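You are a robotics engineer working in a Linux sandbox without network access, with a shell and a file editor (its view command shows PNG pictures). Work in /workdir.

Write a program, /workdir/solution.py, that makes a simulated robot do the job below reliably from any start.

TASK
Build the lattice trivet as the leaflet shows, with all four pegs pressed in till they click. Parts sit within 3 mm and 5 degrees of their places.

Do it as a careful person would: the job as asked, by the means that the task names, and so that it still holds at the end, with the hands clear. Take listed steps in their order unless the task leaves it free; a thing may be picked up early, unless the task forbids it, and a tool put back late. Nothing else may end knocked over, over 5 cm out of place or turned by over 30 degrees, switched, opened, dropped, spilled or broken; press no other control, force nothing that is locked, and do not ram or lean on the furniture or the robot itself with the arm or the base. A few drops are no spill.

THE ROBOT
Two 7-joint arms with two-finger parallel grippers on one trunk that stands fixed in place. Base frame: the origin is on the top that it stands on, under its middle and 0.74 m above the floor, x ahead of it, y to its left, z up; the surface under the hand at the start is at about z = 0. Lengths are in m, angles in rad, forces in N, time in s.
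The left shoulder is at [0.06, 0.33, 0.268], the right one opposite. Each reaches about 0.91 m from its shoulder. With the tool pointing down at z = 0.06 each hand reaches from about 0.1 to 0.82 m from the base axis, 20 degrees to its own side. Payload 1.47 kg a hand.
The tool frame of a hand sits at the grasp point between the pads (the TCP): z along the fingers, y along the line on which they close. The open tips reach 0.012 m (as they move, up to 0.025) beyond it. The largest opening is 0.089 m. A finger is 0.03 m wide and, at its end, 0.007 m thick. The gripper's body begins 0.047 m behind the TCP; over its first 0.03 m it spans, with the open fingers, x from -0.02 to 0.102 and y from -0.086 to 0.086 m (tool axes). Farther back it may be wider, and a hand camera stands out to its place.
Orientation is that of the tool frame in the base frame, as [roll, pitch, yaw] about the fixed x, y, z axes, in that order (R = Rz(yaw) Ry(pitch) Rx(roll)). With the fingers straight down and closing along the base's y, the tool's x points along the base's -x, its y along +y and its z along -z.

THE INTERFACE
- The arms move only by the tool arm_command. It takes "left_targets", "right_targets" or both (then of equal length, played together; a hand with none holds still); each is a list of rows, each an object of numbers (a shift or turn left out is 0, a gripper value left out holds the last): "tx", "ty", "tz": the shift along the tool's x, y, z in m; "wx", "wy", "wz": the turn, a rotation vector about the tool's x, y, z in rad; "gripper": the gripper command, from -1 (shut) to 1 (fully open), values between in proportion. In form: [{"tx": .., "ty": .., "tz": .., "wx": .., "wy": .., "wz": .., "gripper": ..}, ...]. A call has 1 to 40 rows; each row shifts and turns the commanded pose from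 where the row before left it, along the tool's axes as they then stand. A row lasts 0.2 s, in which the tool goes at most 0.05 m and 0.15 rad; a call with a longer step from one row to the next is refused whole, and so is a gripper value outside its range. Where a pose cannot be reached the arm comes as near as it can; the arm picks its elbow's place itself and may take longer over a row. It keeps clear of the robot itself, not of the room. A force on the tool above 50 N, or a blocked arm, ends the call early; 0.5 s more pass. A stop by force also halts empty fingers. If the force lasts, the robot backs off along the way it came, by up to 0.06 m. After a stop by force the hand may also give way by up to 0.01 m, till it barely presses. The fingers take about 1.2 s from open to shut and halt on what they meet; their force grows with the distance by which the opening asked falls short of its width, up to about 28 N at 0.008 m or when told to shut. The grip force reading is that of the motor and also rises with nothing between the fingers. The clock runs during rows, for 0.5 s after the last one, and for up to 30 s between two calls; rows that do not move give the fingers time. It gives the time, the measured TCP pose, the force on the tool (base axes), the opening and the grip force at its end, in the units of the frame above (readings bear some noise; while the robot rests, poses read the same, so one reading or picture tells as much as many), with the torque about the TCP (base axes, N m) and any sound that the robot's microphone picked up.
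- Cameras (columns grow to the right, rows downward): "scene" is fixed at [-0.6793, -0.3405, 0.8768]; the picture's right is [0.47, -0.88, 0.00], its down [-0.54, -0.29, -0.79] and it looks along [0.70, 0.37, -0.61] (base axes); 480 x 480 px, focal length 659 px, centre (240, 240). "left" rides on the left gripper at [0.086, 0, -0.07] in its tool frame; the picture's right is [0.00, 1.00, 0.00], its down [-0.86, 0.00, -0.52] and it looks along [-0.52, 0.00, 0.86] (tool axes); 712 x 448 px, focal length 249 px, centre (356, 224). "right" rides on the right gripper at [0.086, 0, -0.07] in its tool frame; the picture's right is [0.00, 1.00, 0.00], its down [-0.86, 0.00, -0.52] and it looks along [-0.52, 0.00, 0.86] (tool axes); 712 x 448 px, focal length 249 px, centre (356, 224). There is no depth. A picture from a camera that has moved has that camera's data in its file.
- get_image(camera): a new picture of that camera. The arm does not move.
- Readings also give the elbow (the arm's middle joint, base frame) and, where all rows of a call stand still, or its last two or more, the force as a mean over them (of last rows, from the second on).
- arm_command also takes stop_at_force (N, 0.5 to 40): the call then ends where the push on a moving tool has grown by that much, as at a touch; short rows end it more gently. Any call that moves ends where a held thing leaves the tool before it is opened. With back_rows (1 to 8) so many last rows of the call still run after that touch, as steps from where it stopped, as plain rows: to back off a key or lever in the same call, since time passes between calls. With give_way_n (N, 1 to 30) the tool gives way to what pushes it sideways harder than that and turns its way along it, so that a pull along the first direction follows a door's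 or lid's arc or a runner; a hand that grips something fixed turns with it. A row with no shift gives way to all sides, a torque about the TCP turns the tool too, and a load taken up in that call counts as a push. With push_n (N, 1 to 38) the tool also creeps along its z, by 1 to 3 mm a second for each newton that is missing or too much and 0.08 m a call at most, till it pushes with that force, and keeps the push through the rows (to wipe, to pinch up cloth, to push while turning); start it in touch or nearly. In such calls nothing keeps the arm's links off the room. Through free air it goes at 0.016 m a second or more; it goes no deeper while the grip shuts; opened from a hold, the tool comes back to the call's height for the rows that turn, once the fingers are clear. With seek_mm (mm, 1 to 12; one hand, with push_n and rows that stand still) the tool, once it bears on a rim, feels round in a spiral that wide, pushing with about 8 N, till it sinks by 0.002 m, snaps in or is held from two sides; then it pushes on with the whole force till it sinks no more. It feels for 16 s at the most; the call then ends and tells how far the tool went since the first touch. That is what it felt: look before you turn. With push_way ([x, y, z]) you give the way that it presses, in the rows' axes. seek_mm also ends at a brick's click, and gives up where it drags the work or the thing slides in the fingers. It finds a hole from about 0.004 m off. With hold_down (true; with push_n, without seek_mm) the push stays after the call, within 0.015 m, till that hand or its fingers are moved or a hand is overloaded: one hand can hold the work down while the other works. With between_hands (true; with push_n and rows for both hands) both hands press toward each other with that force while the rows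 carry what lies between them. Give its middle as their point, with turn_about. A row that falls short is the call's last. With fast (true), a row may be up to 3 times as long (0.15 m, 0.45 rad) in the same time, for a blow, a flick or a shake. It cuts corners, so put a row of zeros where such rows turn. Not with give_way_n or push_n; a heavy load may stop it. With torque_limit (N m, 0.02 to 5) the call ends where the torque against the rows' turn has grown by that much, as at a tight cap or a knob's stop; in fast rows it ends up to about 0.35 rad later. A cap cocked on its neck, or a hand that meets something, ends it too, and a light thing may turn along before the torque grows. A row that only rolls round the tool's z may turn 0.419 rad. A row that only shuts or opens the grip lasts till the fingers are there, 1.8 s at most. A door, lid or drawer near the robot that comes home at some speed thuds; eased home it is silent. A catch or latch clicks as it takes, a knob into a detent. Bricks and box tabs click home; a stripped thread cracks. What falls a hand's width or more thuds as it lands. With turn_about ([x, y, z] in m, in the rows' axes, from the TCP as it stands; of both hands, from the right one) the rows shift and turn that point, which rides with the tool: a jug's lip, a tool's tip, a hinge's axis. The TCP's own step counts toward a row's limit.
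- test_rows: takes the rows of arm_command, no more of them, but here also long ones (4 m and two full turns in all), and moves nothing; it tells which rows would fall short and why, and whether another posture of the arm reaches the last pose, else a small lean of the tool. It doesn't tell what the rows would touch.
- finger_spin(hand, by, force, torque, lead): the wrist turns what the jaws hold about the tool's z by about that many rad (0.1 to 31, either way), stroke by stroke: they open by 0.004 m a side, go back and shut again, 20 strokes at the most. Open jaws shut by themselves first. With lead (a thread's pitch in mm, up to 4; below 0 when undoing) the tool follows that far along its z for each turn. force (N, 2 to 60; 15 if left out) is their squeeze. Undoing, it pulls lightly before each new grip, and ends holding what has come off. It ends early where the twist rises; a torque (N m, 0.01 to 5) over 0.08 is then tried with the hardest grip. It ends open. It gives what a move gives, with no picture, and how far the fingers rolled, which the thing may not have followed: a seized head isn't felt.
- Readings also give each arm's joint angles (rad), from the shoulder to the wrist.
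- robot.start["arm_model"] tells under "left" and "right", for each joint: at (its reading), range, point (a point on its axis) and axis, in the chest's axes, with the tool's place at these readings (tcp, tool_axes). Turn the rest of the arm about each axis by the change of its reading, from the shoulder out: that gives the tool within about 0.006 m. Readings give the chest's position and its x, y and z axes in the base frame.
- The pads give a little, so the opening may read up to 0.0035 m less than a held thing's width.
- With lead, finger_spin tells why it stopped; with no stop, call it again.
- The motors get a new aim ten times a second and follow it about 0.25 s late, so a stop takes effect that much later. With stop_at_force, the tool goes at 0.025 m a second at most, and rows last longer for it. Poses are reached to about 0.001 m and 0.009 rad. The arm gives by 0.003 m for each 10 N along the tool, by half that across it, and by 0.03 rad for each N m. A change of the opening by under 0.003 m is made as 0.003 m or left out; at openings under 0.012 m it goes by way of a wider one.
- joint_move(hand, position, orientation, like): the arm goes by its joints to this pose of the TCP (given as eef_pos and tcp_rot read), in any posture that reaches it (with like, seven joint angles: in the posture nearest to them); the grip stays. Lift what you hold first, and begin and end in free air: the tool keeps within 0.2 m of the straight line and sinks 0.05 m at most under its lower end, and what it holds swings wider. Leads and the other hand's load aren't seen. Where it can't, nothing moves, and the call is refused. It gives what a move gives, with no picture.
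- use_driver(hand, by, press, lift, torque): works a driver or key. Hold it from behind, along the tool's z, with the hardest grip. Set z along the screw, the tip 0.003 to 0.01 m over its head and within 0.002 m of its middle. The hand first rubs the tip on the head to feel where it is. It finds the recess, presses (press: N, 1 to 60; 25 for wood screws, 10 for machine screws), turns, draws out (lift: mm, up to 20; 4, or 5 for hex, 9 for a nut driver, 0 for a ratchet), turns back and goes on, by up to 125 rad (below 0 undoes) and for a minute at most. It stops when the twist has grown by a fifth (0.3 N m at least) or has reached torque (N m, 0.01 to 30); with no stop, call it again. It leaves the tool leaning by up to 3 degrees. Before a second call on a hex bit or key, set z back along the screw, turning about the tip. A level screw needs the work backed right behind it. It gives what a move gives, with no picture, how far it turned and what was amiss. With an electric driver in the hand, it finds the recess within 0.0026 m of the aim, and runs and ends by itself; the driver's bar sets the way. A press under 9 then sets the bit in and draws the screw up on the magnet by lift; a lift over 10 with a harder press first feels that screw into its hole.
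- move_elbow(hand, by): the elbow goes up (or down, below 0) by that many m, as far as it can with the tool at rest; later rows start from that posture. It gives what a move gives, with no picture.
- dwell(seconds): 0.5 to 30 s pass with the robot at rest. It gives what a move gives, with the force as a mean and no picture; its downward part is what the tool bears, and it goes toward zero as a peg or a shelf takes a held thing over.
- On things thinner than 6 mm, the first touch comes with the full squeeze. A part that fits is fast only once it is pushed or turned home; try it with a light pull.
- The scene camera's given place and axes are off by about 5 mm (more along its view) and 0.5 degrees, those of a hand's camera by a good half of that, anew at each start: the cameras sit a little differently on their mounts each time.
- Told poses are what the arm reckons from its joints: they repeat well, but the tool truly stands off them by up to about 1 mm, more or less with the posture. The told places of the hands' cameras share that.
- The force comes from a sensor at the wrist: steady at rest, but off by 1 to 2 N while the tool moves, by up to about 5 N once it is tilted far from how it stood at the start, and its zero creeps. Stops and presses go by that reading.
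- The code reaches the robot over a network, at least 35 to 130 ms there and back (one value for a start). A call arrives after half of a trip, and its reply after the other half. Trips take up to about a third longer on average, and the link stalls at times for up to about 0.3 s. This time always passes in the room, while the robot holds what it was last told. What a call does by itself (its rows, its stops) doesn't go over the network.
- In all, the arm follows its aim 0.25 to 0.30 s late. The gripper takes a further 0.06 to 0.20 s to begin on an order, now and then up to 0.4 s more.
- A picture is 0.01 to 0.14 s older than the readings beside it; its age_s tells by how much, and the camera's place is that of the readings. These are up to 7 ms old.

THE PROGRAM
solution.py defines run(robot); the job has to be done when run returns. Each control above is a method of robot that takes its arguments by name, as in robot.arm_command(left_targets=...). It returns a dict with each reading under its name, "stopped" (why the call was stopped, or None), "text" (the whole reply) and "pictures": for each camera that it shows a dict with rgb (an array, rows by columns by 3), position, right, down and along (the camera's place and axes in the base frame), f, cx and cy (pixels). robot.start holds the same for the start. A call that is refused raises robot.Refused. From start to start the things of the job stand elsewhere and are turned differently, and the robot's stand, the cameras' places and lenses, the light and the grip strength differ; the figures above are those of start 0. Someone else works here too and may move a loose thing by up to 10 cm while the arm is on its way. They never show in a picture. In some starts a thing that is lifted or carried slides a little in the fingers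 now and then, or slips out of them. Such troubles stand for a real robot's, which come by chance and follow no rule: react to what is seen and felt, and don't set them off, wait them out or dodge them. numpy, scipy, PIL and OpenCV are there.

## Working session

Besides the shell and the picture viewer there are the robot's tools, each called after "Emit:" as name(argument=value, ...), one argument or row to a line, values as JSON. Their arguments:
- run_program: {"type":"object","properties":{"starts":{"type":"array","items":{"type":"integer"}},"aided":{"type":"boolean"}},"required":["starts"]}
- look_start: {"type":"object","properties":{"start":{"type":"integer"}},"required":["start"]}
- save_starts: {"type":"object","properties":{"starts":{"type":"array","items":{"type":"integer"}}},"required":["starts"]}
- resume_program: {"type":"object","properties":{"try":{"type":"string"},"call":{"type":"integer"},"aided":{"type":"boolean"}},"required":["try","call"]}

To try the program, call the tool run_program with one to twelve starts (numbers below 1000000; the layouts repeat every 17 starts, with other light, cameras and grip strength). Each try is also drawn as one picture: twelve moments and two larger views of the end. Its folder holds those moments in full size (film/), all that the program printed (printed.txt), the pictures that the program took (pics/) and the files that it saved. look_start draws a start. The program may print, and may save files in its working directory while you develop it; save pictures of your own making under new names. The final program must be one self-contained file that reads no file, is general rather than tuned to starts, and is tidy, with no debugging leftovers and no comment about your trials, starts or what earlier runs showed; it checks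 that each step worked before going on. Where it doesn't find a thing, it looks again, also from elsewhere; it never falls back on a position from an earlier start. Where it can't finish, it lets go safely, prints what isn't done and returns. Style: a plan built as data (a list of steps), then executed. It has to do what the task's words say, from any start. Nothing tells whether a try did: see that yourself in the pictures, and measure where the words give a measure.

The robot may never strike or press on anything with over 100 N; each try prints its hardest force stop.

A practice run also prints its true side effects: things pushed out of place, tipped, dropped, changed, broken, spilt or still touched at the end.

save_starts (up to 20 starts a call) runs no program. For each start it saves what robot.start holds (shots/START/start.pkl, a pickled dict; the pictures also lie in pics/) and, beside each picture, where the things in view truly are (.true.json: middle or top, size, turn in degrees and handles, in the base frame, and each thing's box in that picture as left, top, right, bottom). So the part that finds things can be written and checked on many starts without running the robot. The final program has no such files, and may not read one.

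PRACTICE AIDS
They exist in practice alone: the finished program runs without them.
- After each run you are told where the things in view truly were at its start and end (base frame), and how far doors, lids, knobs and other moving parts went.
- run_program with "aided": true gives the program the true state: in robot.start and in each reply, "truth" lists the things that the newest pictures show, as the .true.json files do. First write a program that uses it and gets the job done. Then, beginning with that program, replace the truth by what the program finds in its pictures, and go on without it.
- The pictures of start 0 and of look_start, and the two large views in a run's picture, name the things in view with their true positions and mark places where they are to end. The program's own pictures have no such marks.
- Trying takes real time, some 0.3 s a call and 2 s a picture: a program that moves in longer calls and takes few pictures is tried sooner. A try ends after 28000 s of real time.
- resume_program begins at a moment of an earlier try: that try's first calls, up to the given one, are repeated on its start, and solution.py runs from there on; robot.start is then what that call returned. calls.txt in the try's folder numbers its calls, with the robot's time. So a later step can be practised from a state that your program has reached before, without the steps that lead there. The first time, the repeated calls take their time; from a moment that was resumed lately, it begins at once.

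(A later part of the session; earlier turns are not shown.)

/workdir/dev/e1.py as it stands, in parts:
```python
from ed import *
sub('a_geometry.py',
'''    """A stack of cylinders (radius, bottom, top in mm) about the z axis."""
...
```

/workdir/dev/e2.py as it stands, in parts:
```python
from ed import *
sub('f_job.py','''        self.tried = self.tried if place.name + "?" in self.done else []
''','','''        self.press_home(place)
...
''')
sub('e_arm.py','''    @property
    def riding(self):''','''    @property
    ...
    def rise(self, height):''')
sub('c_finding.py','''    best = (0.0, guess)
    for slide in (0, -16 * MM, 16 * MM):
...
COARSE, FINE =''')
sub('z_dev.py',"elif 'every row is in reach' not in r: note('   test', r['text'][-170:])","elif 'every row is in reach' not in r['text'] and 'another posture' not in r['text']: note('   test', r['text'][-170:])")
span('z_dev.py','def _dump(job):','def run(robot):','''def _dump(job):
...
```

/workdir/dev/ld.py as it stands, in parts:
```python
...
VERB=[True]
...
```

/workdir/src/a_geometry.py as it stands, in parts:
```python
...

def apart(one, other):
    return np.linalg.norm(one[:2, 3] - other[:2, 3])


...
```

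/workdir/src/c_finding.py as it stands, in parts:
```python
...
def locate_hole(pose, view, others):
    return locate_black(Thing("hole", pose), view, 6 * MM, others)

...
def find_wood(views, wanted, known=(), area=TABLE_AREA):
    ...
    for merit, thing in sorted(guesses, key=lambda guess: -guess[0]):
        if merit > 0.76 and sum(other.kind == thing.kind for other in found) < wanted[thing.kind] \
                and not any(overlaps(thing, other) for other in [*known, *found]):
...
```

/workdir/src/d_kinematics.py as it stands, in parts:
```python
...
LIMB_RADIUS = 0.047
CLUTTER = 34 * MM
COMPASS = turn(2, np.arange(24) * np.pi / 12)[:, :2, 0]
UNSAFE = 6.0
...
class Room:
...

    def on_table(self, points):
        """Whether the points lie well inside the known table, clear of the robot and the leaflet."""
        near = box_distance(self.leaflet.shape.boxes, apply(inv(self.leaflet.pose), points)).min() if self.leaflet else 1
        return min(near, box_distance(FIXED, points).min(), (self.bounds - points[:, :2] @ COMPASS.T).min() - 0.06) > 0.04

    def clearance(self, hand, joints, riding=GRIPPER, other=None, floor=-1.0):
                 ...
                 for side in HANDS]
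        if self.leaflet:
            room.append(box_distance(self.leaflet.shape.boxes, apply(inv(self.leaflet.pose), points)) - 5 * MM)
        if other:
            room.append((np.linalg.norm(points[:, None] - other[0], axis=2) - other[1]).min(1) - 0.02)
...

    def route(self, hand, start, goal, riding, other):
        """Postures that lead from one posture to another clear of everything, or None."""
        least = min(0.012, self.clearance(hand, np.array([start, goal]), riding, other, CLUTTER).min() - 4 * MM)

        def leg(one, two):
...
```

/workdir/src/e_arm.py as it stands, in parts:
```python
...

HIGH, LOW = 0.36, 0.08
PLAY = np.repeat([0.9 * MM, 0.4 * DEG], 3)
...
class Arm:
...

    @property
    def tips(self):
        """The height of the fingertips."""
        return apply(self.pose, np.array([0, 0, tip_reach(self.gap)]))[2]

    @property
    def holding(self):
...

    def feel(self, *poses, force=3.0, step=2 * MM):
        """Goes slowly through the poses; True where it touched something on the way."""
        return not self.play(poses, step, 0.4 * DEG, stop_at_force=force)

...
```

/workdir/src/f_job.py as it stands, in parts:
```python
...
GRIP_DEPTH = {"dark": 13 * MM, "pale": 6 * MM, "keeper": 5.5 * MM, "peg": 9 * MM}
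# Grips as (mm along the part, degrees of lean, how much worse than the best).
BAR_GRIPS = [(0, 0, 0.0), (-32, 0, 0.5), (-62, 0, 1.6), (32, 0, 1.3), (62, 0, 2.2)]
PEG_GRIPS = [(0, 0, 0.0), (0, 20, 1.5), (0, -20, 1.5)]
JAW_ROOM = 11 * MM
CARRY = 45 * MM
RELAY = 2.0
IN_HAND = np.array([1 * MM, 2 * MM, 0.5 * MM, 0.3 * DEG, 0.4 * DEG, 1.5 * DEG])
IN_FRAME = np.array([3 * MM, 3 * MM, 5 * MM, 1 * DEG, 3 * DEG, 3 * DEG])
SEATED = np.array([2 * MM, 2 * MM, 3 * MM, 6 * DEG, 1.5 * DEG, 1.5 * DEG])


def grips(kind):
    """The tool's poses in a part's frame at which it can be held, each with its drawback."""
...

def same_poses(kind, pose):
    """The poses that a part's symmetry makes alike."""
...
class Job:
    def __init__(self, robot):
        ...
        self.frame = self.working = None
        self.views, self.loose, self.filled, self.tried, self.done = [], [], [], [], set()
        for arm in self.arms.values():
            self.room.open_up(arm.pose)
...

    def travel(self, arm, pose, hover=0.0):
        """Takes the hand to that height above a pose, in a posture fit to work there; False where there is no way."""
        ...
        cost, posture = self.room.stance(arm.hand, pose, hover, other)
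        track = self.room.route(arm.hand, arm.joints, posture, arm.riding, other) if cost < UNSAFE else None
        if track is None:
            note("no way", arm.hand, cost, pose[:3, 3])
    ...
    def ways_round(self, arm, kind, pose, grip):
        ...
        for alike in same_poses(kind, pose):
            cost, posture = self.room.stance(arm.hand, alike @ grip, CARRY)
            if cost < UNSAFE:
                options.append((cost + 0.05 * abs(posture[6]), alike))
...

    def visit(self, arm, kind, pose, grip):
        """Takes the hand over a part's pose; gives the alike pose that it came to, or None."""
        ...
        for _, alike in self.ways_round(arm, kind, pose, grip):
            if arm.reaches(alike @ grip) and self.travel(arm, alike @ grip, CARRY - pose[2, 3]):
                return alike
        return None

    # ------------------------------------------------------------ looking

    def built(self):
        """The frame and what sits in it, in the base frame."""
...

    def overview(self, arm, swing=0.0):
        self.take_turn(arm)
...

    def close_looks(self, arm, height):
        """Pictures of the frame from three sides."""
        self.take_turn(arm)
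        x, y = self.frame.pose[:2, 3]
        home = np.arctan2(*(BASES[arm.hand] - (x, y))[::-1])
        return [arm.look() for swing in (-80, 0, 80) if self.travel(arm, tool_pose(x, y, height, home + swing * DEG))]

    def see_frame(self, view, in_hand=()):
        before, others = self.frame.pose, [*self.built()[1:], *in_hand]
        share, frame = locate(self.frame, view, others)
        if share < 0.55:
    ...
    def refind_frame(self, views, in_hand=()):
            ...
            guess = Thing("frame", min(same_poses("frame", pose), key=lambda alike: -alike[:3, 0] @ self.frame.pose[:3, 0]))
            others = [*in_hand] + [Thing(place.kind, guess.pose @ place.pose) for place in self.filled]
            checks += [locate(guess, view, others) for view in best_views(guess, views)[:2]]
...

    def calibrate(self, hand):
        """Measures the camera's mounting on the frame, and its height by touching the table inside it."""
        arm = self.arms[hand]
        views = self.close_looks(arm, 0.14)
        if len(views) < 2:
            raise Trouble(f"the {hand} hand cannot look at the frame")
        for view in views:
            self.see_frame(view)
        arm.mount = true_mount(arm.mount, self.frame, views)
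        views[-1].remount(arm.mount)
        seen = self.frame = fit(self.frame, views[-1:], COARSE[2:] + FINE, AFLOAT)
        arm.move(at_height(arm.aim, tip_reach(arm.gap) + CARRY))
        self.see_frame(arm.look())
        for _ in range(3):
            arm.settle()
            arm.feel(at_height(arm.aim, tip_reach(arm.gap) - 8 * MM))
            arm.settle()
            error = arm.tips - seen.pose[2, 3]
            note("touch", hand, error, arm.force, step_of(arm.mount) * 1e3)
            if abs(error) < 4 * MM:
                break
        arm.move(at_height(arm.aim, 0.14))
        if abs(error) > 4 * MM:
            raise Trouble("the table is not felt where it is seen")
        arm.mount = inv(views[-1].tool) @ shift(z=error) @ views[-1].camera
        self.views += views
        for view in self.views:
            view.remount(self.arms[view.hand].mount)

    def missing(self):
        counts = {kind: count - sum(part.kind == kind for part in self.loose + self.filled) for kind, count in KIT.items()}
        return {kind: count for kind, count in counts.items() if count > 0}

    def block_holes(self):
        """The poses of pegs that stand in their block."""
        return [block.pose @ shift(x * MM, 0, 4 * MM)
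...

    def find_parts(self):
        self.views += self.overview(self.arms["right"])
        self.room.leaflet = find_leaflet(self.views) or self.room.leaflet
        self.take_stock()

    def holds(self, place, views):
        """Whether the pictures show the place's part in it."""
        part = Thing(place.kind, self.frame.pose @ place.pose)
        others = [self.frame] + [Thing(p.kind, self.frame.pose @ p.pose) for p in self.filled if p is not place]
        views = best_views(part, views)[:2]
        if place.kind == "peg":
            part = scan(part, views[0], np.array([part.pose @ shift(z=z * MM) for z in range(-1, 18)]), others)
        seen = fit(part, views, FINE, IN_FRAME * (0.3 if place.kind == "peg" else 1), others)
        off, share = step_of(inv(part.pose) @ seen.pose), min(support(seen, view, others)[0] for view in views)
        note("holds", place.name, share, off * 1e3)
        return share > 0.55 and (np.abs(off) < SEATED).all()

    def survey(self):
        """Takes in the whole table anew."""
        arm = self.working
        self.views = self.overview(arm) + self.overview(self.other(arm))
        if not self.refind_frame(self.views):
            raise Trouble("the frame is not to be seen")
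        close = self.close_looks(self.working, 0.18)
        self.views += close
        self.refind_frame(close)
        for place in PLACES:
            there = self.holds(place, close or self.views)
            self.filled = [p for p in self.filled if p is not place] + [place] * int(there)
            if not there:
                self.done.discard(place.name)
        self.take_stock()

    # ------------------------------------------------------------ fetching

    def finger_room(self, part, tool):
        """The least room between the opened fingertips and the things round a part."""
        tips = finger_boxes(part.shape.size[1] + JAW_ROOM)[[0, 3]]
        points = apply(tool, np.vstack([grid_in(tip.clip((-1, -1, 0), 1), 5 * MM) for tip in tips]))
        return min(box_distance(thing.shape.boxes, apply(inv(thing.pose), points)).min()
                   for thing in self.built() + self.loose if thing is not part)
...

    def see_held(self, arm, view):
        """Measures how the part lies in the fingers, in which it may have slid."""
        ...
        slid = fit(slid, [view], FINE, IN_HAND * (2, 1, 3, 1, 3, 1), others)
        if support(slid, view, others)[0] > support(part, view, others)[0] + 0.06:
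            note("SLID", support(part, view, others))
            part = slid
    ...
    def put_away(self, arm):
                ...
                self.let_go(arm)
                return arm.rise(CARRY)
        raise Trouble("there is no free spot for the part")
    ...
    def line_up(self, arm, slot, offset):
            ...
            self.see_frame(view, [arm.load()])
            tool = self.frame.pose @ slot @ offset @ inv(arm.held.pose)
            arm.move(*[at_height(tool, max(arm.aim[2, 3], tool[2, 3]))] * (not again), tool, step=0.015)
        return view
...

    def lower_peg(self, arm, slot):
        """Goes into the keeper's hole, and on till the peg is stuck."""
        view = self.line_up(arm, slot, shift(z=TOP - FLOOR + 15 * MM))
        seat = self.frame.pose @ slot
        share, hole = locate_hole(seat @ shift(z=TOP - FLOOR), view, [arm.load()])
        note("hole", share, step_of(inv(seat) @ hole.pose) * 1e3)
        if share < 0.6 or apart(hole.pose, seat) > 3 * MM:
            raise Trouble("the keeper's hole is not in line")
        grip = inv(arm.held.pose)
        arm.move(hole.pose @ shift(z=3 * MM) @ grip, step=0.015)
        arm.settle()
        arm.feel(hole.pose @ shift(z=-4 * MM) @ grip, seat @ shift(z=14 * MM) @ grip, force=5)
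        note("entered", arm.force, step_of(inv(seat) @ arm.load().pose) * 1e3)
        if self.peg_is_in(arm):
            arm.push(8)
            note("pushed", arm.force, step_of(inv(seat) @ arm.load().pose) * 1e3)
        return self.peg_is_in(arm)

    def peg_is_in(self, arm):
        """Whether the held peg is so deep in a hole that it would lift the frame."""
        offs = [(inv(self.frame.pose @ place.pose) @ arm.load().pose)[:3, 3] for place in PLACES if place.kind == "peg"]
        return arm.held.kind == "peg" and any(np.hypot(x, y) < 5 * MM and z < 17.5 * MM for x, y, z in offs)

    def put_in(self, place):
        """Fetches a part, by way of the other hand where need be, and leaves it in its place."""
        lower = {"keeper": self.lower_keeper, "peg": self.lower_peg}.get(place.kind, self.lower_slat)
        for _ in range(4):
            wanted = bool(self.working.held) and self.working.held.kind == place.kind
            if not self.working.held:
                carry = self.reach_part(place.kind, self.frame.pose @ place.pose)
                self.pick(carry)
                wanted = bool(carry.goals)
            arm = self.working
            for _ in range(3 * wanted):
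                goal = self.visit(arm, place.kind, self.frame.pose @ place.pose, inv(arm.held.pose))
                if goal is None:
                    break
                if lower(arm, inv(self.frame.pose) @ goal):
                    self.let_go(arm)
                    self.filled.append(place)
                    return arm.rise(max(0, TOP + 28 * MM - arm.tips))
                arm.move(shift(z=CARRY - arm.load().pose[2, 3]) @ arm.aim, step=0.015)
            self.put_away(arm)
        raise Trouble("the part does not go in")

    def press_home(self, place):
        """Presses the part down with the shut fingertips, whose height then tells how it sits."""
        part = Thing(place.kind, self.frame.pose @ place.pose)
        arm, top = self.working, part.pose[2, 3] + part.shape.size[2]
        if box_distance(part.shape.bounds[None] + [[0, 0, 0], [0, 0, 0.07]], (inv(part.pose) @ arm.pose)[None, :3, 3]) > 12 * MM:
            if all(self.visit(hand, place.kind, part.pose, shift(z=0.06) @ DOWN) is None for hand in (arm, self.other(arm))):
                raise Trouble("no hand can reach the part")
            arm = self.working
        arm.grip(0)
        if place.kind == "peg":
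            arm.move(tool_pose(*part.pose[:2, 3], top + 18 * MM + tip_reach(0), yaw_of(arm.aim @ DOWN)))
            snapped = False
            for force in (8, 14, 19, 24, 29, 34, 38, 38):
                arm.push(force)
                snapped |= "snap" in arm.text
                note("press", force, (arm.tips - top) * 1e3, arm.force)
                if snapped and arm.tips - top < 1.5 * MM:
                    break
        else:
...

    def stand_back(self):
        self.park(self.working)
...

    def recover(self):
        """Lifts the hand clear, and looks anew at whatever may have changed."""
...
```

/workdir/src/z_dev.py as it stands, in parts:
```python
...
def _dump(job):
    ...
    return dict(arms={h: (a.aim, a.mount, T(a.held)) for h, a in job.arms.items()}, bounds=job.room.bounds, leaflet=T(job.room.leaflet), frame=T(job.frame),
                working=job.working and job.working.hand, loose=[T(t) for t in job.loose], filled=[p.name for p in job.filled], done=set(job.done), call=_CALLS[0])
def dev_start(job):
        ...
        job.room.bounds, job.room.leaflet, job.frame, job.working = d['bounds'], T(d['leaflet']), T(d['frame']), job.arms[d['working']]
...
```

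View /workdir/dev/z.png

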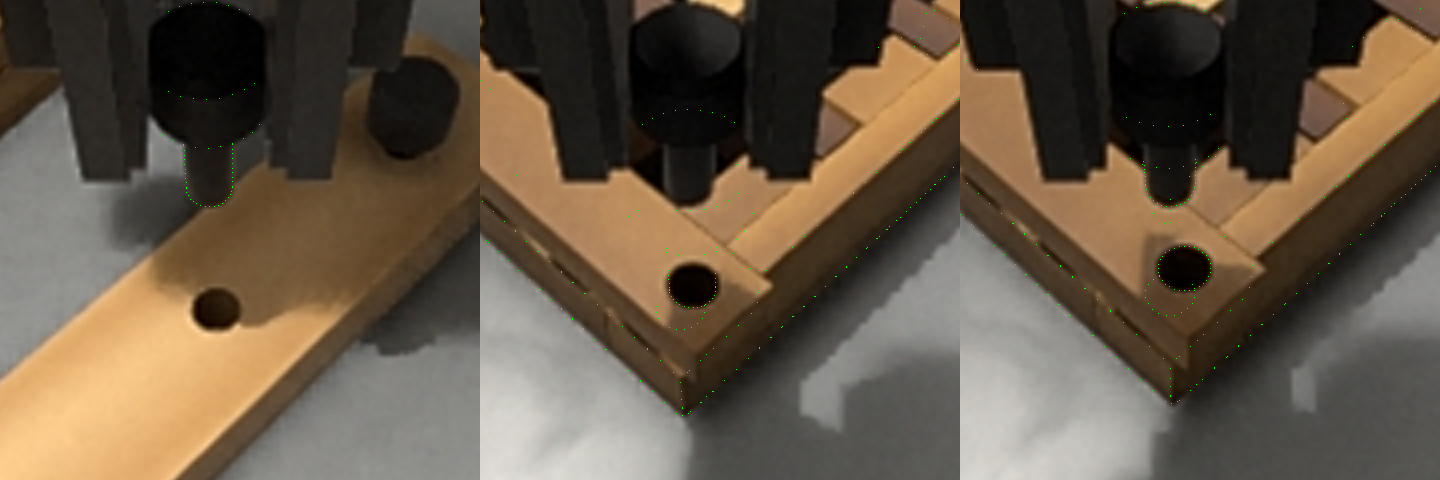

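```bash
cd /workdir/dev; cat > g6.py <<'E'
from ld import *
from p3 import things
VERB[0]=False
for run,ids in [('025_start0',range(14)),('025_start7',range(14)),('025_start12',range(13)),('025_start13',range(14)),('025_start14',range(14))]:
    R=Run(run); s=int(run.split('start')[1]); T=things(s)
    mount={R.V[i]['hand']:R.V[i]['mount'] for i in range(20)}
    views=[R.view(i) for i in ids]
    for v in views: v.remount(mount[v.hand])
    known=[t for t in R.things(ids[-4]) if t.kind=='frame']
    ev=table_map(views,TABLE_AREA,9*MM,lambda v:v.wood); out=[];fl=[]
    for kind in('dark','pale','keeper'):
        for score,pose in footprint_peaks(ev,TABLE_AREA,SHAPES[kind].boxes,0.4)[:24]:
            g=Thing(kind,pose)
            if any(overlaps(g,k) for k in known): continue
            ch=[locate(g,v,known) for v in best_views(g,views)[:2] if is_dark_wood(g,v)==(kind=='dark')]
            if not ch: continue
            sh,t=max(ch,key=first); near=[x for x in T if x.kind==kind and apart(x.pose,t.pose)<0.008]
            anyn=[x for x in T if x.kind in SHAPES and x.kind!='leaflet' and overlaps(t,x)]
            if near: out.append(f'{kind[0]}{sh:.2f}/{min(c[0] for c in ch):.2f}/{score:.2f}')
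            elif sh>0.45 and not anyn: fl.append(f'{kind[0]}{sh:.2f}/{min(c[0] for c in ch):.2f}/{score:.2f}@{t.pose[:2,3]}')
    print(run,' '.join(out)); print('   false',' '.join(fl))
E
python g6.py 2>&1 | cut -c1-420
```

```text
025_start0 d0.88/0.63/0.95 d0.89/0.60/0.94 d0.87/0.68/0.92 d0.81/0.63/0.90 p0.88/0.84/0.91 p0.91/0.61/0.83 p0.90/0.85/0.79 p0.84/0.65/0.79 k0.89/0.74/0.99 k0.98/0.95/0.92
   false p0.47/0.47/0.44@[-0.14 -0.26] k0.59/0.59/0.72@[-0.15 -0.25] k0.60/0.60/0.54@[-0.11 -0.3 ] k0.62/0.60/0.45@[ 0.06 -0.47]
025_start7 d0.90/0.88/0.93 d0.85/0.59/0.92 d0.87/0.55/0.90 d0.86/0.85/0.90 p0.90/0.69/0.82 p0.86/0.60/0.76 p0.86/0.86/0.74 p0.90/0.84/0.58 k0.90/0.87/0.98 k0.96/0.95/0.97
   false p0.46/0.38/0.50@[-0.15 -0.25] p0.52/0.31/0.50@[ 0.33 -0.04] k0.62/0.55/0.78@[-0.15 -0.25] k0.61/0.61/0.47@[ 0.07 -0.47]
025_start12 d0.87/0.82/0.73 d0.85/0.82/0.60 d0.85/0.82/0.53 p0.91/0.88/0.95 p0.79/0.67/0.90 p0.91/0.88/0.88 p0.76/0.71/0.85 k0.98/0.97/0.97 k0.94/0.83/0.89
   false p0.45/0.44/0.58@[ 0.15 -0.4 ] k0.54/0.32/0.73@[ 0.28 -0.39] k0.59/0.32/0.65@[ 0.17 -0.39] k0.59/0.36/0.60@[ 0.14 -0.39]
025_start13 d0.94/0.90/0.94 d0.79/0.71/0.90 d0.94/0.89/0.89 d0.88/0.55/0.87 p0.93/0.79/0.90 p0.94/0.89/0.77 p0.88/0.85/0.72 p0.91/0.85/0.65 k0.93/0.88/0.99 k0.97/0.95/0.98
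   false p0.48/0.30/0.52@[-0.12 -0.28] k0.61/0.59/0.77@[-0.12 -0.29] k0.63/0.60/0.43@[ 0.04 -0.44]
025_start14 d0.80/0.76/0.94 d0.72/0.64/0.93 d0.92/0.86/0.91 d0.91/0.84/0.89 p0.92/0.82/0.91 p0.88/0.85/0.82 p0.82/0.79/0.81 p0.81/0.73/0.71 k0.97/0.95/0.99 k0.95/0.95/0.94
   false k0.48/0.48/0.71@[-0.13 -0.27] k0.63/0.62/0.43@[ 0.07 -0.48]
```

```bash
cd /workdir; rm -rf old/src3; cp -r src old/src3; cat > dev/e3.py <<'E'
from ed import *
sub('c_finding.py','merit > 0.76','merit > 0.92')
sub('d_kinematics.py','def route(self, hand, start, goal, riding, other):','def route(self, hand, start, goal, riding, other, floor):',
 'riding, other, CLUTTER).min()','riding, other, floor).min()','riding, other, CLUTTER)\n','riding, other, floor)\n','CLUTTER = 34 * MM\n','')
F='f_job.py'
span(F,'# Grips as (mm','def grips','''# Grips as (mm along the part, degrees of lean, how much worse than the best).
BAR_GRIPS = [(0, 0, 0.0), (-32, 0, 1.0), (32, 0, 1.5), (-62, 0, 1.2), (62, 0, 1.6)]
PEG_GRIPS = [(0, 0, 0.0), (0, 20, 1.5), (0, -20, 1.5)]
JAW_ROOM = 11 * MM
RELAY = 2.0
ROOMY = 0.225
IN_HAND = np.array([1 * MM, 2 * MM, 0.5 * MM, 0.3 * DEG, 0.4 * DEG, 1.5 * DEG])
LEVEL = np.array([3 * MM, 3 * MM, 0.5 * MM, 0.2 * DEG, 0.2 * DEG, 3 * DEG])


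''')
sub(F,'''def same_poses(''','''def is_true_grip(grip):
    """Whether a part is held near its middle and level, so that it can be measured well enough to be put in."""
    return abs(grip[0, 3]) < 40 * MM and abs(grip[0, 2]) < 2.5 * DEG


def same_poses(''')
sub(F,'''        self.views, self.loose, self.filled, self.tried, self.done = [], [], [], [], set()
''','''        self.views, self.loose, self.tried, self.filled, self.done = [], [], [], {}, set()
''','''    def travel(self, arm''','''    @property
    def headway(self):
        """The height at which a part is carried clear of everything on the table."""
        return max([34 * MM] + [pose[2, 3] + SHAPES[place.kind].size[2] for place, pose in self.filled.items()]) + 11 * MM

    def travel(self, arm''',
'''        track = self.room.route(arm.hand, arm.joints, posture, arm.riding, other) if cost < UNSAFE else None
''','''        track = None if cost > UNSAFE else self.room.route(
            arm.hand, arm.joints, posture, arm.riding, other, self.headway - 11 * MM)
''','alike @ grip, CARRY)\n            if cost','alike @ grip, self.headway)\n            if cost',
'''            if arm.reaches(alike @ grip) and self.travel(arm, alike @ grip, CARRY - pose[2, 3]):
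                return alike
        return None
''','''            if self.approach(arm, alike @ grip, self.headway - pose[2, 3]):
                return alike
        return None
''','''    def visit(self''','''    def approach(self, arm, tool, hover):
        return arm.reaches(tool) and self.travel(arm, tool, hover) and arm.can(tool)

    def visit(self''')
span(F,'    def built(self)','    def overview','''    def built(self, frame=None, but=None):
        """The frame and what sits in it, in the base frame."""
        frame = frame or self.frame
        return [frame] + [Thing(place.kind, frame.pose @ pose) for place, pose in self.filled.items() if place is not but]

''')
span(F,'    def close_looks','    def see_frame','''    def close_looks(self, arm, height):
        """Pictures of the frame from three sides."""
        self.take_turn(arm)
        spot = self.frame.pose[:2, 3]
        for base in BASES.values():
            spot = base + (spot - base) * max(1, 0.26 / np.linalg.norm(spot - base))
        home = np.arctan2(*(BASES[arm.hand] - spot)[::-1])
        return [arm.look() for swing in (-80, 0, 80) if self.travel(arm, tool_pose(*spot, height, home + swing * DEG))]

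''')
sub(F,'others = [*in_hand] + [Thing(place.kind, guess.pose @ place.pose) for place in self.filled]','others = [*self.built(guess)[1:], *in_hand]')
span(F,'    def calibrate','    def missing','''    def calibrate(self, hand):
        """Measures the camera's mounting on the frame, and its height by touching one of the frame's walls."""
        arm = self.arms[hand]
        views = self.close_looks(arm, 0.14)
        if len(views) < 2:
            raise Trouble(f"the {hand} hand cannot look at the frame")
        for view in views:
            self.see_frame(view)
        arm.mount = true_mount(arm.mount, self.frame, views)
        views[-1].remount(arm.mount)
        seen = self.frame = fit(self.frame, views[-1:], COARSE[2:] + FINE, AFLOAT)
        walls = [spin(2, angle * DEG) @ shift(0, HOLE * MM, (LOW_WALL, TOP)[angle % 180 > 0]) for angle in (0, 90, 180, 270)]
        grip = self.reach_wall([(arm, wall @ shift(z=tip_reach(0))) for wall in walls])[1]
        self.see_frame(arm.look())
        arm.grip(0)
        wall = upright(seen.pose @ grip)
        arm.move(shift(z=10 * MM) @ wall)
        for _ in range(3):
            arm.settle()
            arm.feel(shift(z=-8 * MM) @ wall)
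            arm.settle()
            error = arm.pose[2, 3] - wall[2, 3]
            note("touch", hand, error, arm.force, step_of(arm.mount) * 1e3)
            if abs(error) < 4 * MM:
                break
        arm.move(at_height(arm.aim, 0.12))
        arm.grip(22 * MM)
        if abs(error) > 4 * MM:
            raise Trouble("the frame is not felt where it is seen")
        arm.mount = inv(views[-1].tool) @ shift(z=error) @ views[-1].camera
        self.views += views
        for view in self.views:
            view.remount(self.arms[view.hand].mount)

''')
sub(F,'for part in self.loose + self.filled)','for part in [*self.loose, *self.filled])')
span(F,'    def find_parts','    # ------------------------------------------------------------ fetching','''    def find_parts(self):
        self.views += self.overview(self.arms["right"])
        self.room.leaflet = find_leaflet(self.views) or self.room.leaflet
        self.take_stock()
        self.look_further()

    def look_further(self):
        """Looks from other sides for as long as parts are missing."""
        for swing, arm in itertools.product((-0.8, 0.8), (self.working, self.other(self.working))):
            if self.missing():
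                self.views += self.overview(arm, swing)
                self.take_stock()

    def see_in_place(self, place, views):
        """The pose (frame's axes) at which the pictures show a part in or close to its place, or None."""
        part, others = Thing(place.kind, self.frame.pose @ place.pose), self.built(but=place)
        views = best_views(part, views)[:2]
        if place.kind == "peg":
            starts = [part.pose @ shift(z=z * MM) for z in range(18)]
        elif place.kind == "keeper":
            starts = [pose @ spin(2, yaw * DEG) for yaw in np.arange(-5, 5.1, 0.5) for pose in nearby(part.pose, 9 * MM)]
        else:
            starts = [part.pose]
        fits = [fit(scan(part, view, np.array(starts), others), views, FINE, LEVEL / 3, others) for view in views]
        share, seen = max([(np.mean([support(one, view, others)[0] for view in views]), one) for one in fits], key=first)
        note("in place", place.name, share, step_of(inv(part.pose) @ seen.pose) * 1e3)
        return inv(self.frame.pose) @ seen.pose if share > (0.6 if place.kind == "keeper" else 0.48) else None

    def check_places(self):
        """Looks closely at every place. One that does not look as it should is to be gone over again."""
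        views = self.close_looks(self.working, 0.18)
        self.views += views
        self.refind_frame(views or self.views)
        for place in PLACES:
            pose = self.see_in_place(place, views or self.views)
            if pose is not None:
                self.filled[place] = pose
            if pose is None or pose[2, 3] > place.pose[2, 3] + 3 * MM:
                self.done.discard(place.name)

    def survey(self):
        """Takes in the whole table anew."""
        arm = self.working
        self.views = self.overview(arm) + self.overview(self.other(arm))
        if not self.refind_frame(self.views):
            raise Trouble("the frame is not to be seen")
        self.check_places()
        self.take_stock()
        self.look_further()

    # ------------------------------------------------------------ shifting the frame

    def reach_wall(self, spots):
        """Brings a hand over the easiest of some spots (arm, pose in the frame's axes); gives the arm and its grip."""
        options = []
        for (arm, spot), angle in itertools.product(spots, (0, np.pi)):
            grip = spot @ spin(2, angle) @ DOWN
            cost = self.room.stance(arm.hand, upright(self.frame.pose @ grip), self.headway)[0]
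            options += [(cost + 0.3 * (arm is not self.working), arm, grip)] * int(cost < UNSAFE)
        for _, arm, grip in sorted(options, key=first)[:8]:
            self.take_turn(arm)
            if self.approach(arm, upright(self.frame.pose @ grip), self.headway):
                return arm, grip
        raise Trouble("no hand can reach the frame")

    def cramp(self, poses):
        """For poses of the frame: by how much its open places lie too near the robot or the leaflet for a hand."""
        spots = np.array([place.pose[:, 3] for place in PLACES if place.kind == "peg" or place not in self.filled])
        points = (spots @ poses.transpose(0, 2, 1))[..., :3].reshape(-1, 3)
        short = [ROOMY - np.linalg.norm(points[:, :2] - base, axis=1) for base in BASES.values()]
        short += [0.16 - np.linalg.norm(points[:, :2], axis=1), 0.08 - self.room.from_leaflet(points + (0, 0, 0.08))]
        return np.linalg.norm(np.max(short, axis=0).clip(min=0).reshape(len(poses), -1), axis=1)

    def roomy_way(self):
        """The poses along which the frame can slide to where the hands have more room; none where it has enough."""
        ticks = np.arange(-14, 15) * 0.01
        moves = np.array(list(itertools.product(ticks, ticks, np.arange(-3, 4) * 8 * DEG)))
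        ways = np.tile(self.frame.pose, (len(moves), 9, 1, 1))
        ways[..., :2, 3] += moves[:, None, :2] * np.linspace(0, 1, 9)[:, None]
        ways[..., :3, :3] = turn(2, moves[:, 2:] * np.linspace(0, 1, 9)) @ self.frame.pose[:3, :3]
        costs = self.cramp(ways[:, -1]) + 0.1 * np.linalg.norm(moves * (1, 1, 0.1), axis=1)
        outlines = [apply(thing.pose, grid_in(thing.shape.bounds * (1, 1, 0), 10 * MM)) for thing in self.loose]
        for index in costs.argsort():
            if costs[index] > self.cramp(self.frame.pose[None])[0] - 20 * MM:
                return []
            gaps = [[np.abs(apply(inv(pose), points)[:, :2]).max(1).min() - 95 * MM for pose in ways[index]] for points in outlines]
            if all(min(gap) > min(15 * MM, gap[0] - MM) for gap in gaps):
                return list(ways[index])

    def make_room(self):
        """Takes the frame by a wall and slides it to where the hands can work on all of it."""
        way = self.roomy_way()
        note("room", self.cramp(self.frame.pose[None]), way and step_of(inv(way[0]) @ way[-1]) * 1e3)
        if not way:
            return
        wall, spots = 18 * MM, []
        for angle, along in itertools.product((0, 90, 180, 270), range(-48, 49, 16)):
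            spot = spin(2, angle * DEG) @ shift(along * MM, HOLE * MM, 7 * MM + tip_reach(wall))
            if self.finger_room(self.frame, way[0] @ spot @ DOWN, wall) > MM and (angle % 180 == 0 or not self.filled):
                spots += [(arm, spot) for arm in self.arms.values()
                          if all(self.room.stance(arm.hand, way[-1] @ spot @ spin(2, a) @ DOWN)[0] < UNSAFE for a in (0, np.pi))]
        arm, grip = self.reach_wall(spots)
        arm.grip(wall + JAW_ROOM)
        self.see_frame(arm.look())
        path = [upright(pose @ inv(way[0]) @ self.frame.pose @ grip) for pose in way]
        self.close_on(arm, path[0], TOP - 7 * MM, wall)
        blocked = not arm.can(*path) or arm.feel(*path, force=10, step=5 * MM, swing=DEG)
        self.frame = Thing("frame", arm.pose @ inv(path[0]) @ self.frame.pose)
        self.room.open_up(self.frame.pose, 0.2)
        self.let_go(arm)
        arm.move(at_height(arm.aim, 0.12))
        self.see_frame(arm.look())
        if blocked:
            raise Trouble("the frame does not slide")

''')
span(F,'    def finger_room','    def see_held','''    def finger_room(self, part, tool, width):
        """The least room between the fingertips, opened for a part of that width, and the things round it."""
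        tips = finger_boxes(width + JAW_ROOM)[[0, 3]]
        points = apply(tool, np.vstack([grid_in(tip.clip((-1, -1, 0), 1), 5 * MM) for tip in tips]))
        return min([box_distance(thing.shape.boxes, apply(inv(thing.pose), points)).min()
                    for thing in self.built() + self.loose if thing is not part], default=1)

    def carries(self, kind, seat):
        """Ways to bring a loose part of this kind to its seat, or to where it can be taken better; the easiest first."""
        ways = [(arm, grip, drawback, self.ways_round(arm, kind, seat, grip) if kind == "peg" or is_true_grip(grip) else [])
                for arm in self.arms.values() for grip, drawback in grips(kind)]
        relays = [RELAY + drawback + puts[0][0] for _, _, drawback, puts in ways if puts and kind != "peg"]
        found = []
        for source, (arm, grip, drawback, puts) in itertools.product([t for t in self.loose if t.kind == kind], ways):
            for take, start in self.ways_round(arm, kind, source.pose, grip):
                room = self.finger_room(source, start @ grip, source.shape.size[1])
                if room < -2 * MM:
                    continue
                effort = take + drawback + 0.5 * (arm is not self.working) + apart(start, seat) + 200 * max(0, 3 * MM - room)
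                effort += sum(1.5 for hand, tool in self.tried if hand == arm.hand and apart(tool, start @ grip) < 10 * MM)
                if puts:
                    found.append(Carry(effort + puts[0][0], arm, grip, source, start, [goal for _, goal in puts]))
                if relays:
                    found.append(Carry(effort + min(relays), arm, grip, source, start, []))
        found.sort(key=lambda carry: carry.effort)
        note("plan", kind, [(round(c.effort, 1), c.arm.hand[0], round(c.grip[0, 3] * 1e3), not c.goals) for c in found[:4]])
        return found[:24]

    def reach_part(self, kind, seat):
        """Brings a hand over a part that it can carry."""
        for carry in self.carries(kind, seat):
            arm, tool = carry.arm, carry.start @ carry.grip
            self.take_turn(arm)
            if ((not carry.goals or any(arm.reaches(goal @ carry.grip) for goal in carry.goals))
                    and self.approach(arm, tool, self.headway)):
                self.tried.append((arm.hand, tool))
                return carry
            note("cannot", carry.arm.hand)
        raise Trouble("no hand can carry the part")

    def close_on(self, arm, tool, depth, width):
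        """Lowers the open fingers by that depth along a part's sides, and shuts them on it."""
        arm.move(at_height(tool, arm.aim[2, 3]), shift(z=depth + 5 * MM) @ tool)
        arm.settle()
        if arm.feel(tool, force=4.0, step=4 * MM):
            raise Trouble("the fingers met something beside the part")
        arm.grip(0)
        note("grip", arm.gap * 1e3, step_of(inv(tool) @ arm.pose) * 1e3)
        if abs(arm.gap - width) > 3 * MM:
            raise Trouble("the fingers did not close on the part")

    def pick(self, carry):
        """Takes the part and lifts it."""
        arm, kind = carry.arm, carry.source.kind
        width = SHAPES[kind].size[1]
        arm.grip(width + JAW_ROOM)
        view = arm.look()
        if kind == "peg":
            share, part = locate_peg(carry.start, view, 12 * MM)
        else:
            share, part = locate(Thing(kind, carry.start), view, self.built())
            part = fit(Thing(kind, at_height(part.pose, 0)), [view], FINE, LEVEL, self.built())
        note("see", kind, share, step_of(inv(carry.start) @ part.pose) * 1e3, part.pose[2, 3] * 1e3)
        if share < 0.6:
            raise Trouble("the part is not where it was")
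        self.close_on(arm, upright(part.pose) @ carry.grip, GRIP_DEPTH[kind], width)
        self.loose = [thing for thing in self.loose if thing is not carry.source]
        held = inv(arm.pose) @ part.pose
        arm.held = Thing(kind, shift(y=-held[1, 3]) @ held)
        arm.move(shift(z=self.headway) @ arm.aim, step=0.015)
        self.see_held(arm, arm.look())

''')
sub(F,'''        if support(slid, view, others)[0] > support(part, view, others)[0] + 0.06:
''','''        if support(slid, view, others)[0] > max(support(part, view, others)[0] + 0.2, 0.88 if part.shape.black else 0.72):
''','return arm.rise(CARRY)','return arm.rise(self.headway)')
span(F,'    def lower_peg','    def peg_is_in','''    def lower_peg(self, arm, slot):
        """Goes into the keeper's hole, draws that over the frame's, and pushes on till the peg is stuck."""
        view = self.line_up(arm, slot, shift(z=TOP - FLOOR + 15 * MM))
        seat = self.frame.pose @ slot
        share, hole = locate_hole(seat @ shift(z=TOP - FLOOR), view, [arm.load()])
        note("hole", share, step_of(inv(seat) @ hole.pose) * 1e3)
        if share < 0.6:
            raise Trouble("the keeper's hole is not to be seen")
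        grip = inv(arm.held.pose)
        arm.move(hole.pose @ shift(z=3 * MM) @ grip, step=0.015)
        arm.settle()
        arm.feel(hole.pose @ shift(z=-6 * MM) @ grip, force=4)
        note("entered", arm.force, step_of(inv(seat) @ arm.load().pose) * 1e3)
        if arm.load().pose[2, 3] > hole.pose[2, 3] - 2.5 * MM:
            return False
        if apart(arm.load().pose, seat) > 0.8 * MM:
            arm.feel(at_height(seat @ grip, arm.aim[2, 3]), force=5)
        arm.push(8)
        note("pushed", arm.force, step_of(inv(seat) @ arm.load().pose) * 1e3)
        return self.peg_is_in(arm)

''')
span(F,'    def put_in','    def stand_back','''    def put_in(self, place):
        """Fetches a part, by way of a free spot where need be, and leaves it in its place."""
        lower = {"keeper": self.lower_keeper, "peg": self.lower_peg}.get(place.kind, self.lower_slat)
        for _ in range(5):
            wanted = bool(self.working.held) and self.working.held.kind == place.kind
            if not self.working.held:
                carry = self.reach_part(place.kind, self.frame.pose @ place.pose)
                self.pick(carry)
                wanted = bool(carry.goals)
            arm = self.working
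            for _ in range(2 * wanted):
                goal = self.visit(arm, place.kind, self.frame.pose @ place.pose, inv(arm.held.pose))
                if goal is None:
                    break
                if lower(arm, inv(self.frame.pose) @ goal):
                    self.filled[place] = place.pose @ shift(z=15 * MM * (place.kind == "peg"))
                    self.let_go(arm)
                    return arm.rise(self.headway + 5 * MM - arm.tips)
                arm.move(shift(z=self.headway - arm.load().pose[2, 3]) @ arm.aim, step=0.015)
            self.put_away(arm)
        raise Trouble("the part does not go in")

    def hover_over(self, place):
        """Brings an empty hand over a place; gives the arm."""
        pose, arm = self.frame.pose @ place.pose, self.working
        if apart(pose, arm.pose) > 40 * MM or arm.pose[2, 2] > -0.99:
            grip = shift(z=tip_reach(0) + 5 * MM) @ DOWN
            ways = [(self.ways_round(hand, place.kind, pose, grip), hand) for hand in (arm, self.other(arm))]
            ways = sorted([(way[0][0] + (hand is not arm), hand) for way, hand in ways if way], key=first)
            if all(self.visit(hand, place.kind, pose @ shift(z=20 * MM), grip, 20 * MM) is None for _, hand in ways):
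                raise Trouble("no hand can reach the part")
        return self.working

    def confirm(self, arm, place):
        """Looks at a part in its place from close by."""
        arm.move(at_height(arm.aim, self.headway + 35 * MM))
        arm.grip(22 * MM)
        view = arm.look()
        self.see_frame(view)
        pose = self.see_in_place(place, [view])
        if pose is None:
            self.filled.pop(place, None)
            raise Trouble("the part is not to be seen in its place")
        self.filled[place] = pose

    def lay(self, place):
        """Puts a bar in and presses its middle down with the shut fingertips, whose height then tells how it sits."""
        if place not in self.filled:
            self.put_in(place)
        arm = self.hover_over(place)
        x, y, top = apply(self.frame.pose @ place.pose, SHAPES[place.kind].size * (0, 0, 1))
        arm.grip(0)
        arm.move(tool_pose(x, y, top + 20 * MM + tip_reach(0), yaw_of(arm.aim @ DOWN)))
        arm.settle()
        for force in (6, 14):
            arm.feel(shift(z=top - 10 * MM - arm.tips) @ arm.aim, force=force)
            note("press", force, (arm.tips - top) * 1e3, arm.force)
            if arm.tips - top < 1.2 * MM:
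                break
        if abs(arm.tips - top) > 2 * MM:
            del self.filled[place]
            raise Trouble("the part does not sit in its place")
        self.confirm(arm, place)

    def start_peg(self, place):
        if place not in self.filled:
            self.put_in(place)
            self.confirm(self.working, place)

    def press_peg(self, place):
        """Pushes the peg with the shut fingertips, harder and harder, till it clicks."""
        self.start_peg(place)
        arm = self.hover_over(place)
        self.confirm(arm, place)
        x, y, top = apply(self.frame.pose @ place.pose, SHAPES["peg"].size * (0, 0, 1))
        arm.grip(0)
        arm.move(tool_pose(x, y, top + 18 * MM + tip_reach(0), yaw_of(arm.aim @ DOWN)))
        for force in (8, 13, 17, 21, 25, 29, 33, 38, 38):
            arm.push(force)
            note("press", force, (arm.tips - top) * 1e3, arm.force)
            self.clicked |= {place} if "snap" in arm.text else set()
            if arm.tips - top < (1.5 * MM if place in self.clicked else -4 * MM):
                break
        high = arm.tips - top
        self.confirm(arm, place)
        if abs(high) > 2 * MM:
            raise Trouble("the peg does not go home")

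''')
sub(F,'def visit(self, arm, kind, pose, grip):','def visit(self, arm, kind, pose, grip, extra=0.0):','self.headway - pose[2, 3]):','self.headway + extra - pose[2, 3]):',
 'self.views, self.loose, self.tried, self.filled, self.done = [], [], [], {}, set()','self.views, self.loose, self.tried, self.filled, self.clicked, self.done = [], [], [], {}, set(), set()')
sub(F,'''            tool = self.frame.pose @ slot @ offset @ inv(arm.held.pose)
''','''            if arm.held.kind != "peg" and not is_true_grip(inv(arm.held.pose)):
                raise Trouble("the part has turned in the fingers")
            tool = self.frame.pose @ slot @ offset @ inv(arm.held.pose)
''')
span(F,'    def recover',None,'''    def back_off(self):
        """Lifts the working hand clear of the table."""
        arm = self.working
        if arm.held and arm.holding and self.peg_is_in(arm) or not arm.held and arm.gap > 3 * MM and arm.tips < TOP:
            self.let_go(arm)
        arm.held = arm.held if arm.holding else None
        arm.play([at_height(arm.aim, max(arm.aim[2, 3], 0.12))], 0.015, 0.14)
        arm.settle()
        arm.aim = arm.pose

    def recover(self):
        """Puts down what is held, and looks anew at whatever may have changed."""
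        arm = self.working
        arm.look()
        self.back_off()
        self.done -= {name for name, action, _ in PLAN if action is Job.make_room and any(p not in self.filled for p in SLATS)}
        if arm.held:
            self.refind_frame([arm.look()], [arm.load()])
            self.put_away(arm)
        arm.grip(22 * MM)
        if "find the parts" in self.done:
            self.survey()
        else:
            self.views = []
            self.find_frame()


SLATS = [*[Place(f"lay dark slat {i + 1}", "dark", flat(0, y * MM, FLOOR, 0)) for i, y in enumerate(LANES)],
         *[Place(f"lay pale slat {i + 1}", "pale", flat(x * MM, 0, FLOOR, np.pi / 2)) for i, x in enumerate(LANES)]]
KEEPERS = [Place(f"lay keeper {i + 1}", "keeper", flat(0, y * MM, LOW_WALL, 0)) for i, y in enumerate((-HOLE, HOLE))]
PEGS = [Place(f"press in peg {i + 1}", "peg", flat(x * MM, y * MM, FLOOR, 0))
        for i, (x, y) in enumerate(itertools.product((-HOLE, HOLE), repeat=2))]
PLACES = SLATS + KEEPERS + PEGS
# All pegs are started before one is pressed, since its click jolts a loose keeper out of line.
PLAN = [
    ("ready the hands", Job.ready_hands, ()),
    ("find the frame", Job.find_frame, ()),
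    *[(f"calibrate the {hand} hand", Job.calibrate, (hand,)) for hand in HANDS],
    ("find the parts", Job.find_parts, ()),
    ("make room for the slats", Job.make_room, ()),
    *[(place.name, Job.lay, (place,)) for place in SLATS[:-1]],
    ("make room for the pegs", Job.make_room, ()),
    *[(place.name, Job.lay, (place,)) for place in SLATS[-1:] + KEEPERS],
    *[(f"start peg {i + 1}", Job.start_peg, (place,)) for i, place in enumerate(PEGS)],
    *[(place.name, Job.press_peg, (place,)) for place in PEGS],
    ("check the trivet", Job.check_places, ()),
    ("stand back", Job.stand_back, ()),
]
MOST_TRIES = 3


def run(robot):
    job, troubles, lost = Job(robot), [], False
    dev_start(job)
    while steps := [step for step in PLAN if step[0] not in job.done]:
        name, action, arguments = steps[0]
        try:
            if lost:
                job.recover()
                lost = False
                continue
            dev_step(job, name)
            action(job, *arguments)
            job.done.add(name)
            job.tried = []
        except Trouble as trouble:
            note("TROUBLE", trouble)
            print(f"{name}: {trouble}")
            troubles, lost = troubles + [name], True
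            if troubles.count(name) >= MOST_TRIES:
                return
''')
sub('a_geometry.py','def apart(','''def upright(pose):
    """The pose with its z axis set plumb."""
    return flat(*pose[:3, 3], yaw_of(pose)) @ (np.eye(4) if pose[2, 2] > 0 else spin(0, np.pi))


def apart(''')
sub('c_finding.py','view, 6 * MM, others)','view, 9 * MM, others)')
sub('e_arm.py','def feel(self, *poses, force=3.0, step=2 * MM):','def feel(self, *poses, force=3.0, step=2 * MM, swing=0.4 * DEG):','step, 0.4 * DEG, stop_at','step, swing, stop_at','HIGH, LOW = 0.36, 0.08','HIGH = 0.36')
sub('d_kinematics.py','''    def on_table(self''','''    def from_leaflet(self, points):
        if self.leaflet is None:
            return np.ones(len(points))
        return box_distance(self.leaflet.shape.boxes, apply(inv(self.leaflet.pose), points))

    def on_table(self''','''        near = box_distance(self.leaflet.shape.boxes, apply(inv(self.leaflet.pose), points)).min() if self.leaflet else 1
        return min(near, box_distance(FIXED, points).min(), (self.bounds - points[:, :2] @ COMPASS.T).min() - 0.06) > 0.04
''','''        inside = (self.bounds - points[:, :2] @ COMPASS.T).min() - 0.06
        return min(inside, self.from_leaflet(points).min(), box_distance(FIXED, points).min()) > 0.04
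''','''        if self.leaflet:
            room.append(box_distance(self.leaflet.shape.boxes, apply(inv(self.leaflet.pose), points)) - 5 * MM)
''','''        room.append(self.from_leaflet(points) - 5 * MM)
''')
sub('z_dev.py','filled=[p.name for p in job.filled]','filled={p.name: q for p, q in job.filled.items()}',"[p for p in PLACES if p.name in d['filled']]","{p: d['filled'][p.name] for p in PLACES if p.name in d['filled']}")
E
cd dev; python e3.py && cd .. && sh build.sh && cat > dev/p5.py <<'E'
from p3 import *
import types
ims=[]
for s,mv in [(1,None),(1,(0.214,0.224,-149)),(2,None),(12,None),(12,'late'),(13,None),(14,None),(0,None),(6,(0.19,0.19,-150))]:
    room,T=room_of(s); job=Job.__new__(Job); job.room=room; job.filled={}
    job.frame=[t for t in T if t.kind=='frame'][0]; job.loose=[t for t in T if t.kind not in('frame','leaflet')]
    if s!=14: 
        P=[t.pose for t in T if t.kind=='peg']; job.loose.append(Thing('block',at_height(P[0],0))); job.loose[-1].pose[:2,3]=np.mean([p[:2,3] for p in P],0)
    if mv=='late':
        job.frame=Thing('frame',last); job.filled={p:p.pose for p in SLATS[:-1]}; pale=sorted([t for t in job.loose if t.kind=='pale'],key=lambda t:-apart(t.pose,job.frame.pose))[0]
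        job.loose=[t for t in job.loose if t.kind not in('dark','pale') or t is pale]
    elif mv: job.frame=Thing('frame',flat(mv[0],mv[1],0,mv[2]*DEG))
    t0=time.time(); w=job.roomy_way(); last=w[-1] if w else job.frame.pose
    d=lambda P,k:round(float(min(apart(P@p.pose,shift(*BASES['left'])) for p in PLACES if p.kind==k)),3)
    print(s,mv,job.cramp(np.array([job.frame.pose,last]))*1e3,(last-job.frame.pose)[:2,3]*1e3,round(wrap(yaw_of(last)-yaw_of(job.frame.pose))/DEG),[d(last,k) for k in ('dark','pale','keeper','peg')],round(min(apart(last@p.pose,np.eye(4)) for p in PEGS),3),round(time.time()-t0,1))
E
cd dev; python p5.py
```

```text
1 None [80.25 32.35] [ 10. -30.] 8 [0.239, 0.284, 0.202, 0.203] 0.217 3.4
1 (0.214, 0.224, -149) [221.86  29.21] [ 70. -80.] 8 [0.244, 0.286, 0.208, 0.202] 0.226 1.2
2 None [33.24  0.  ] [ 20. -10.] -8 [0.265, 0.311, 0.227, 0.232] 0.188 0.0
12 None [178.94 150.54] [20.  0.] 0 [0.186, 0.192, 0.164, 0.099] 0.173 5.3
12 late [139.8   19.07] [  10. -120.] 8 [0.299, 0.275, 0.29, 0.206] 0.167 0.3
13 None [58.3  15.95] [ 30. -10.] -8 [0.249, 0.295, 0.211, 0.218] 0.228 2.8
14 None [32.26  0.  ] [ 10. -20.] 8 [0.275, 0.313, 0.239, 0.226] 0.245 0.0
0 None [25.89 25.89] [0. 0.] 0 [0.249, 0.288, 0.213, 0.202] 0.248 0.3
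6 (0.19, 0.19, -150) [209.81   0.  ] [ 80. -90.] 8 [0.264, 0.311, 0.226, 0.233] 0.188 0.0
```

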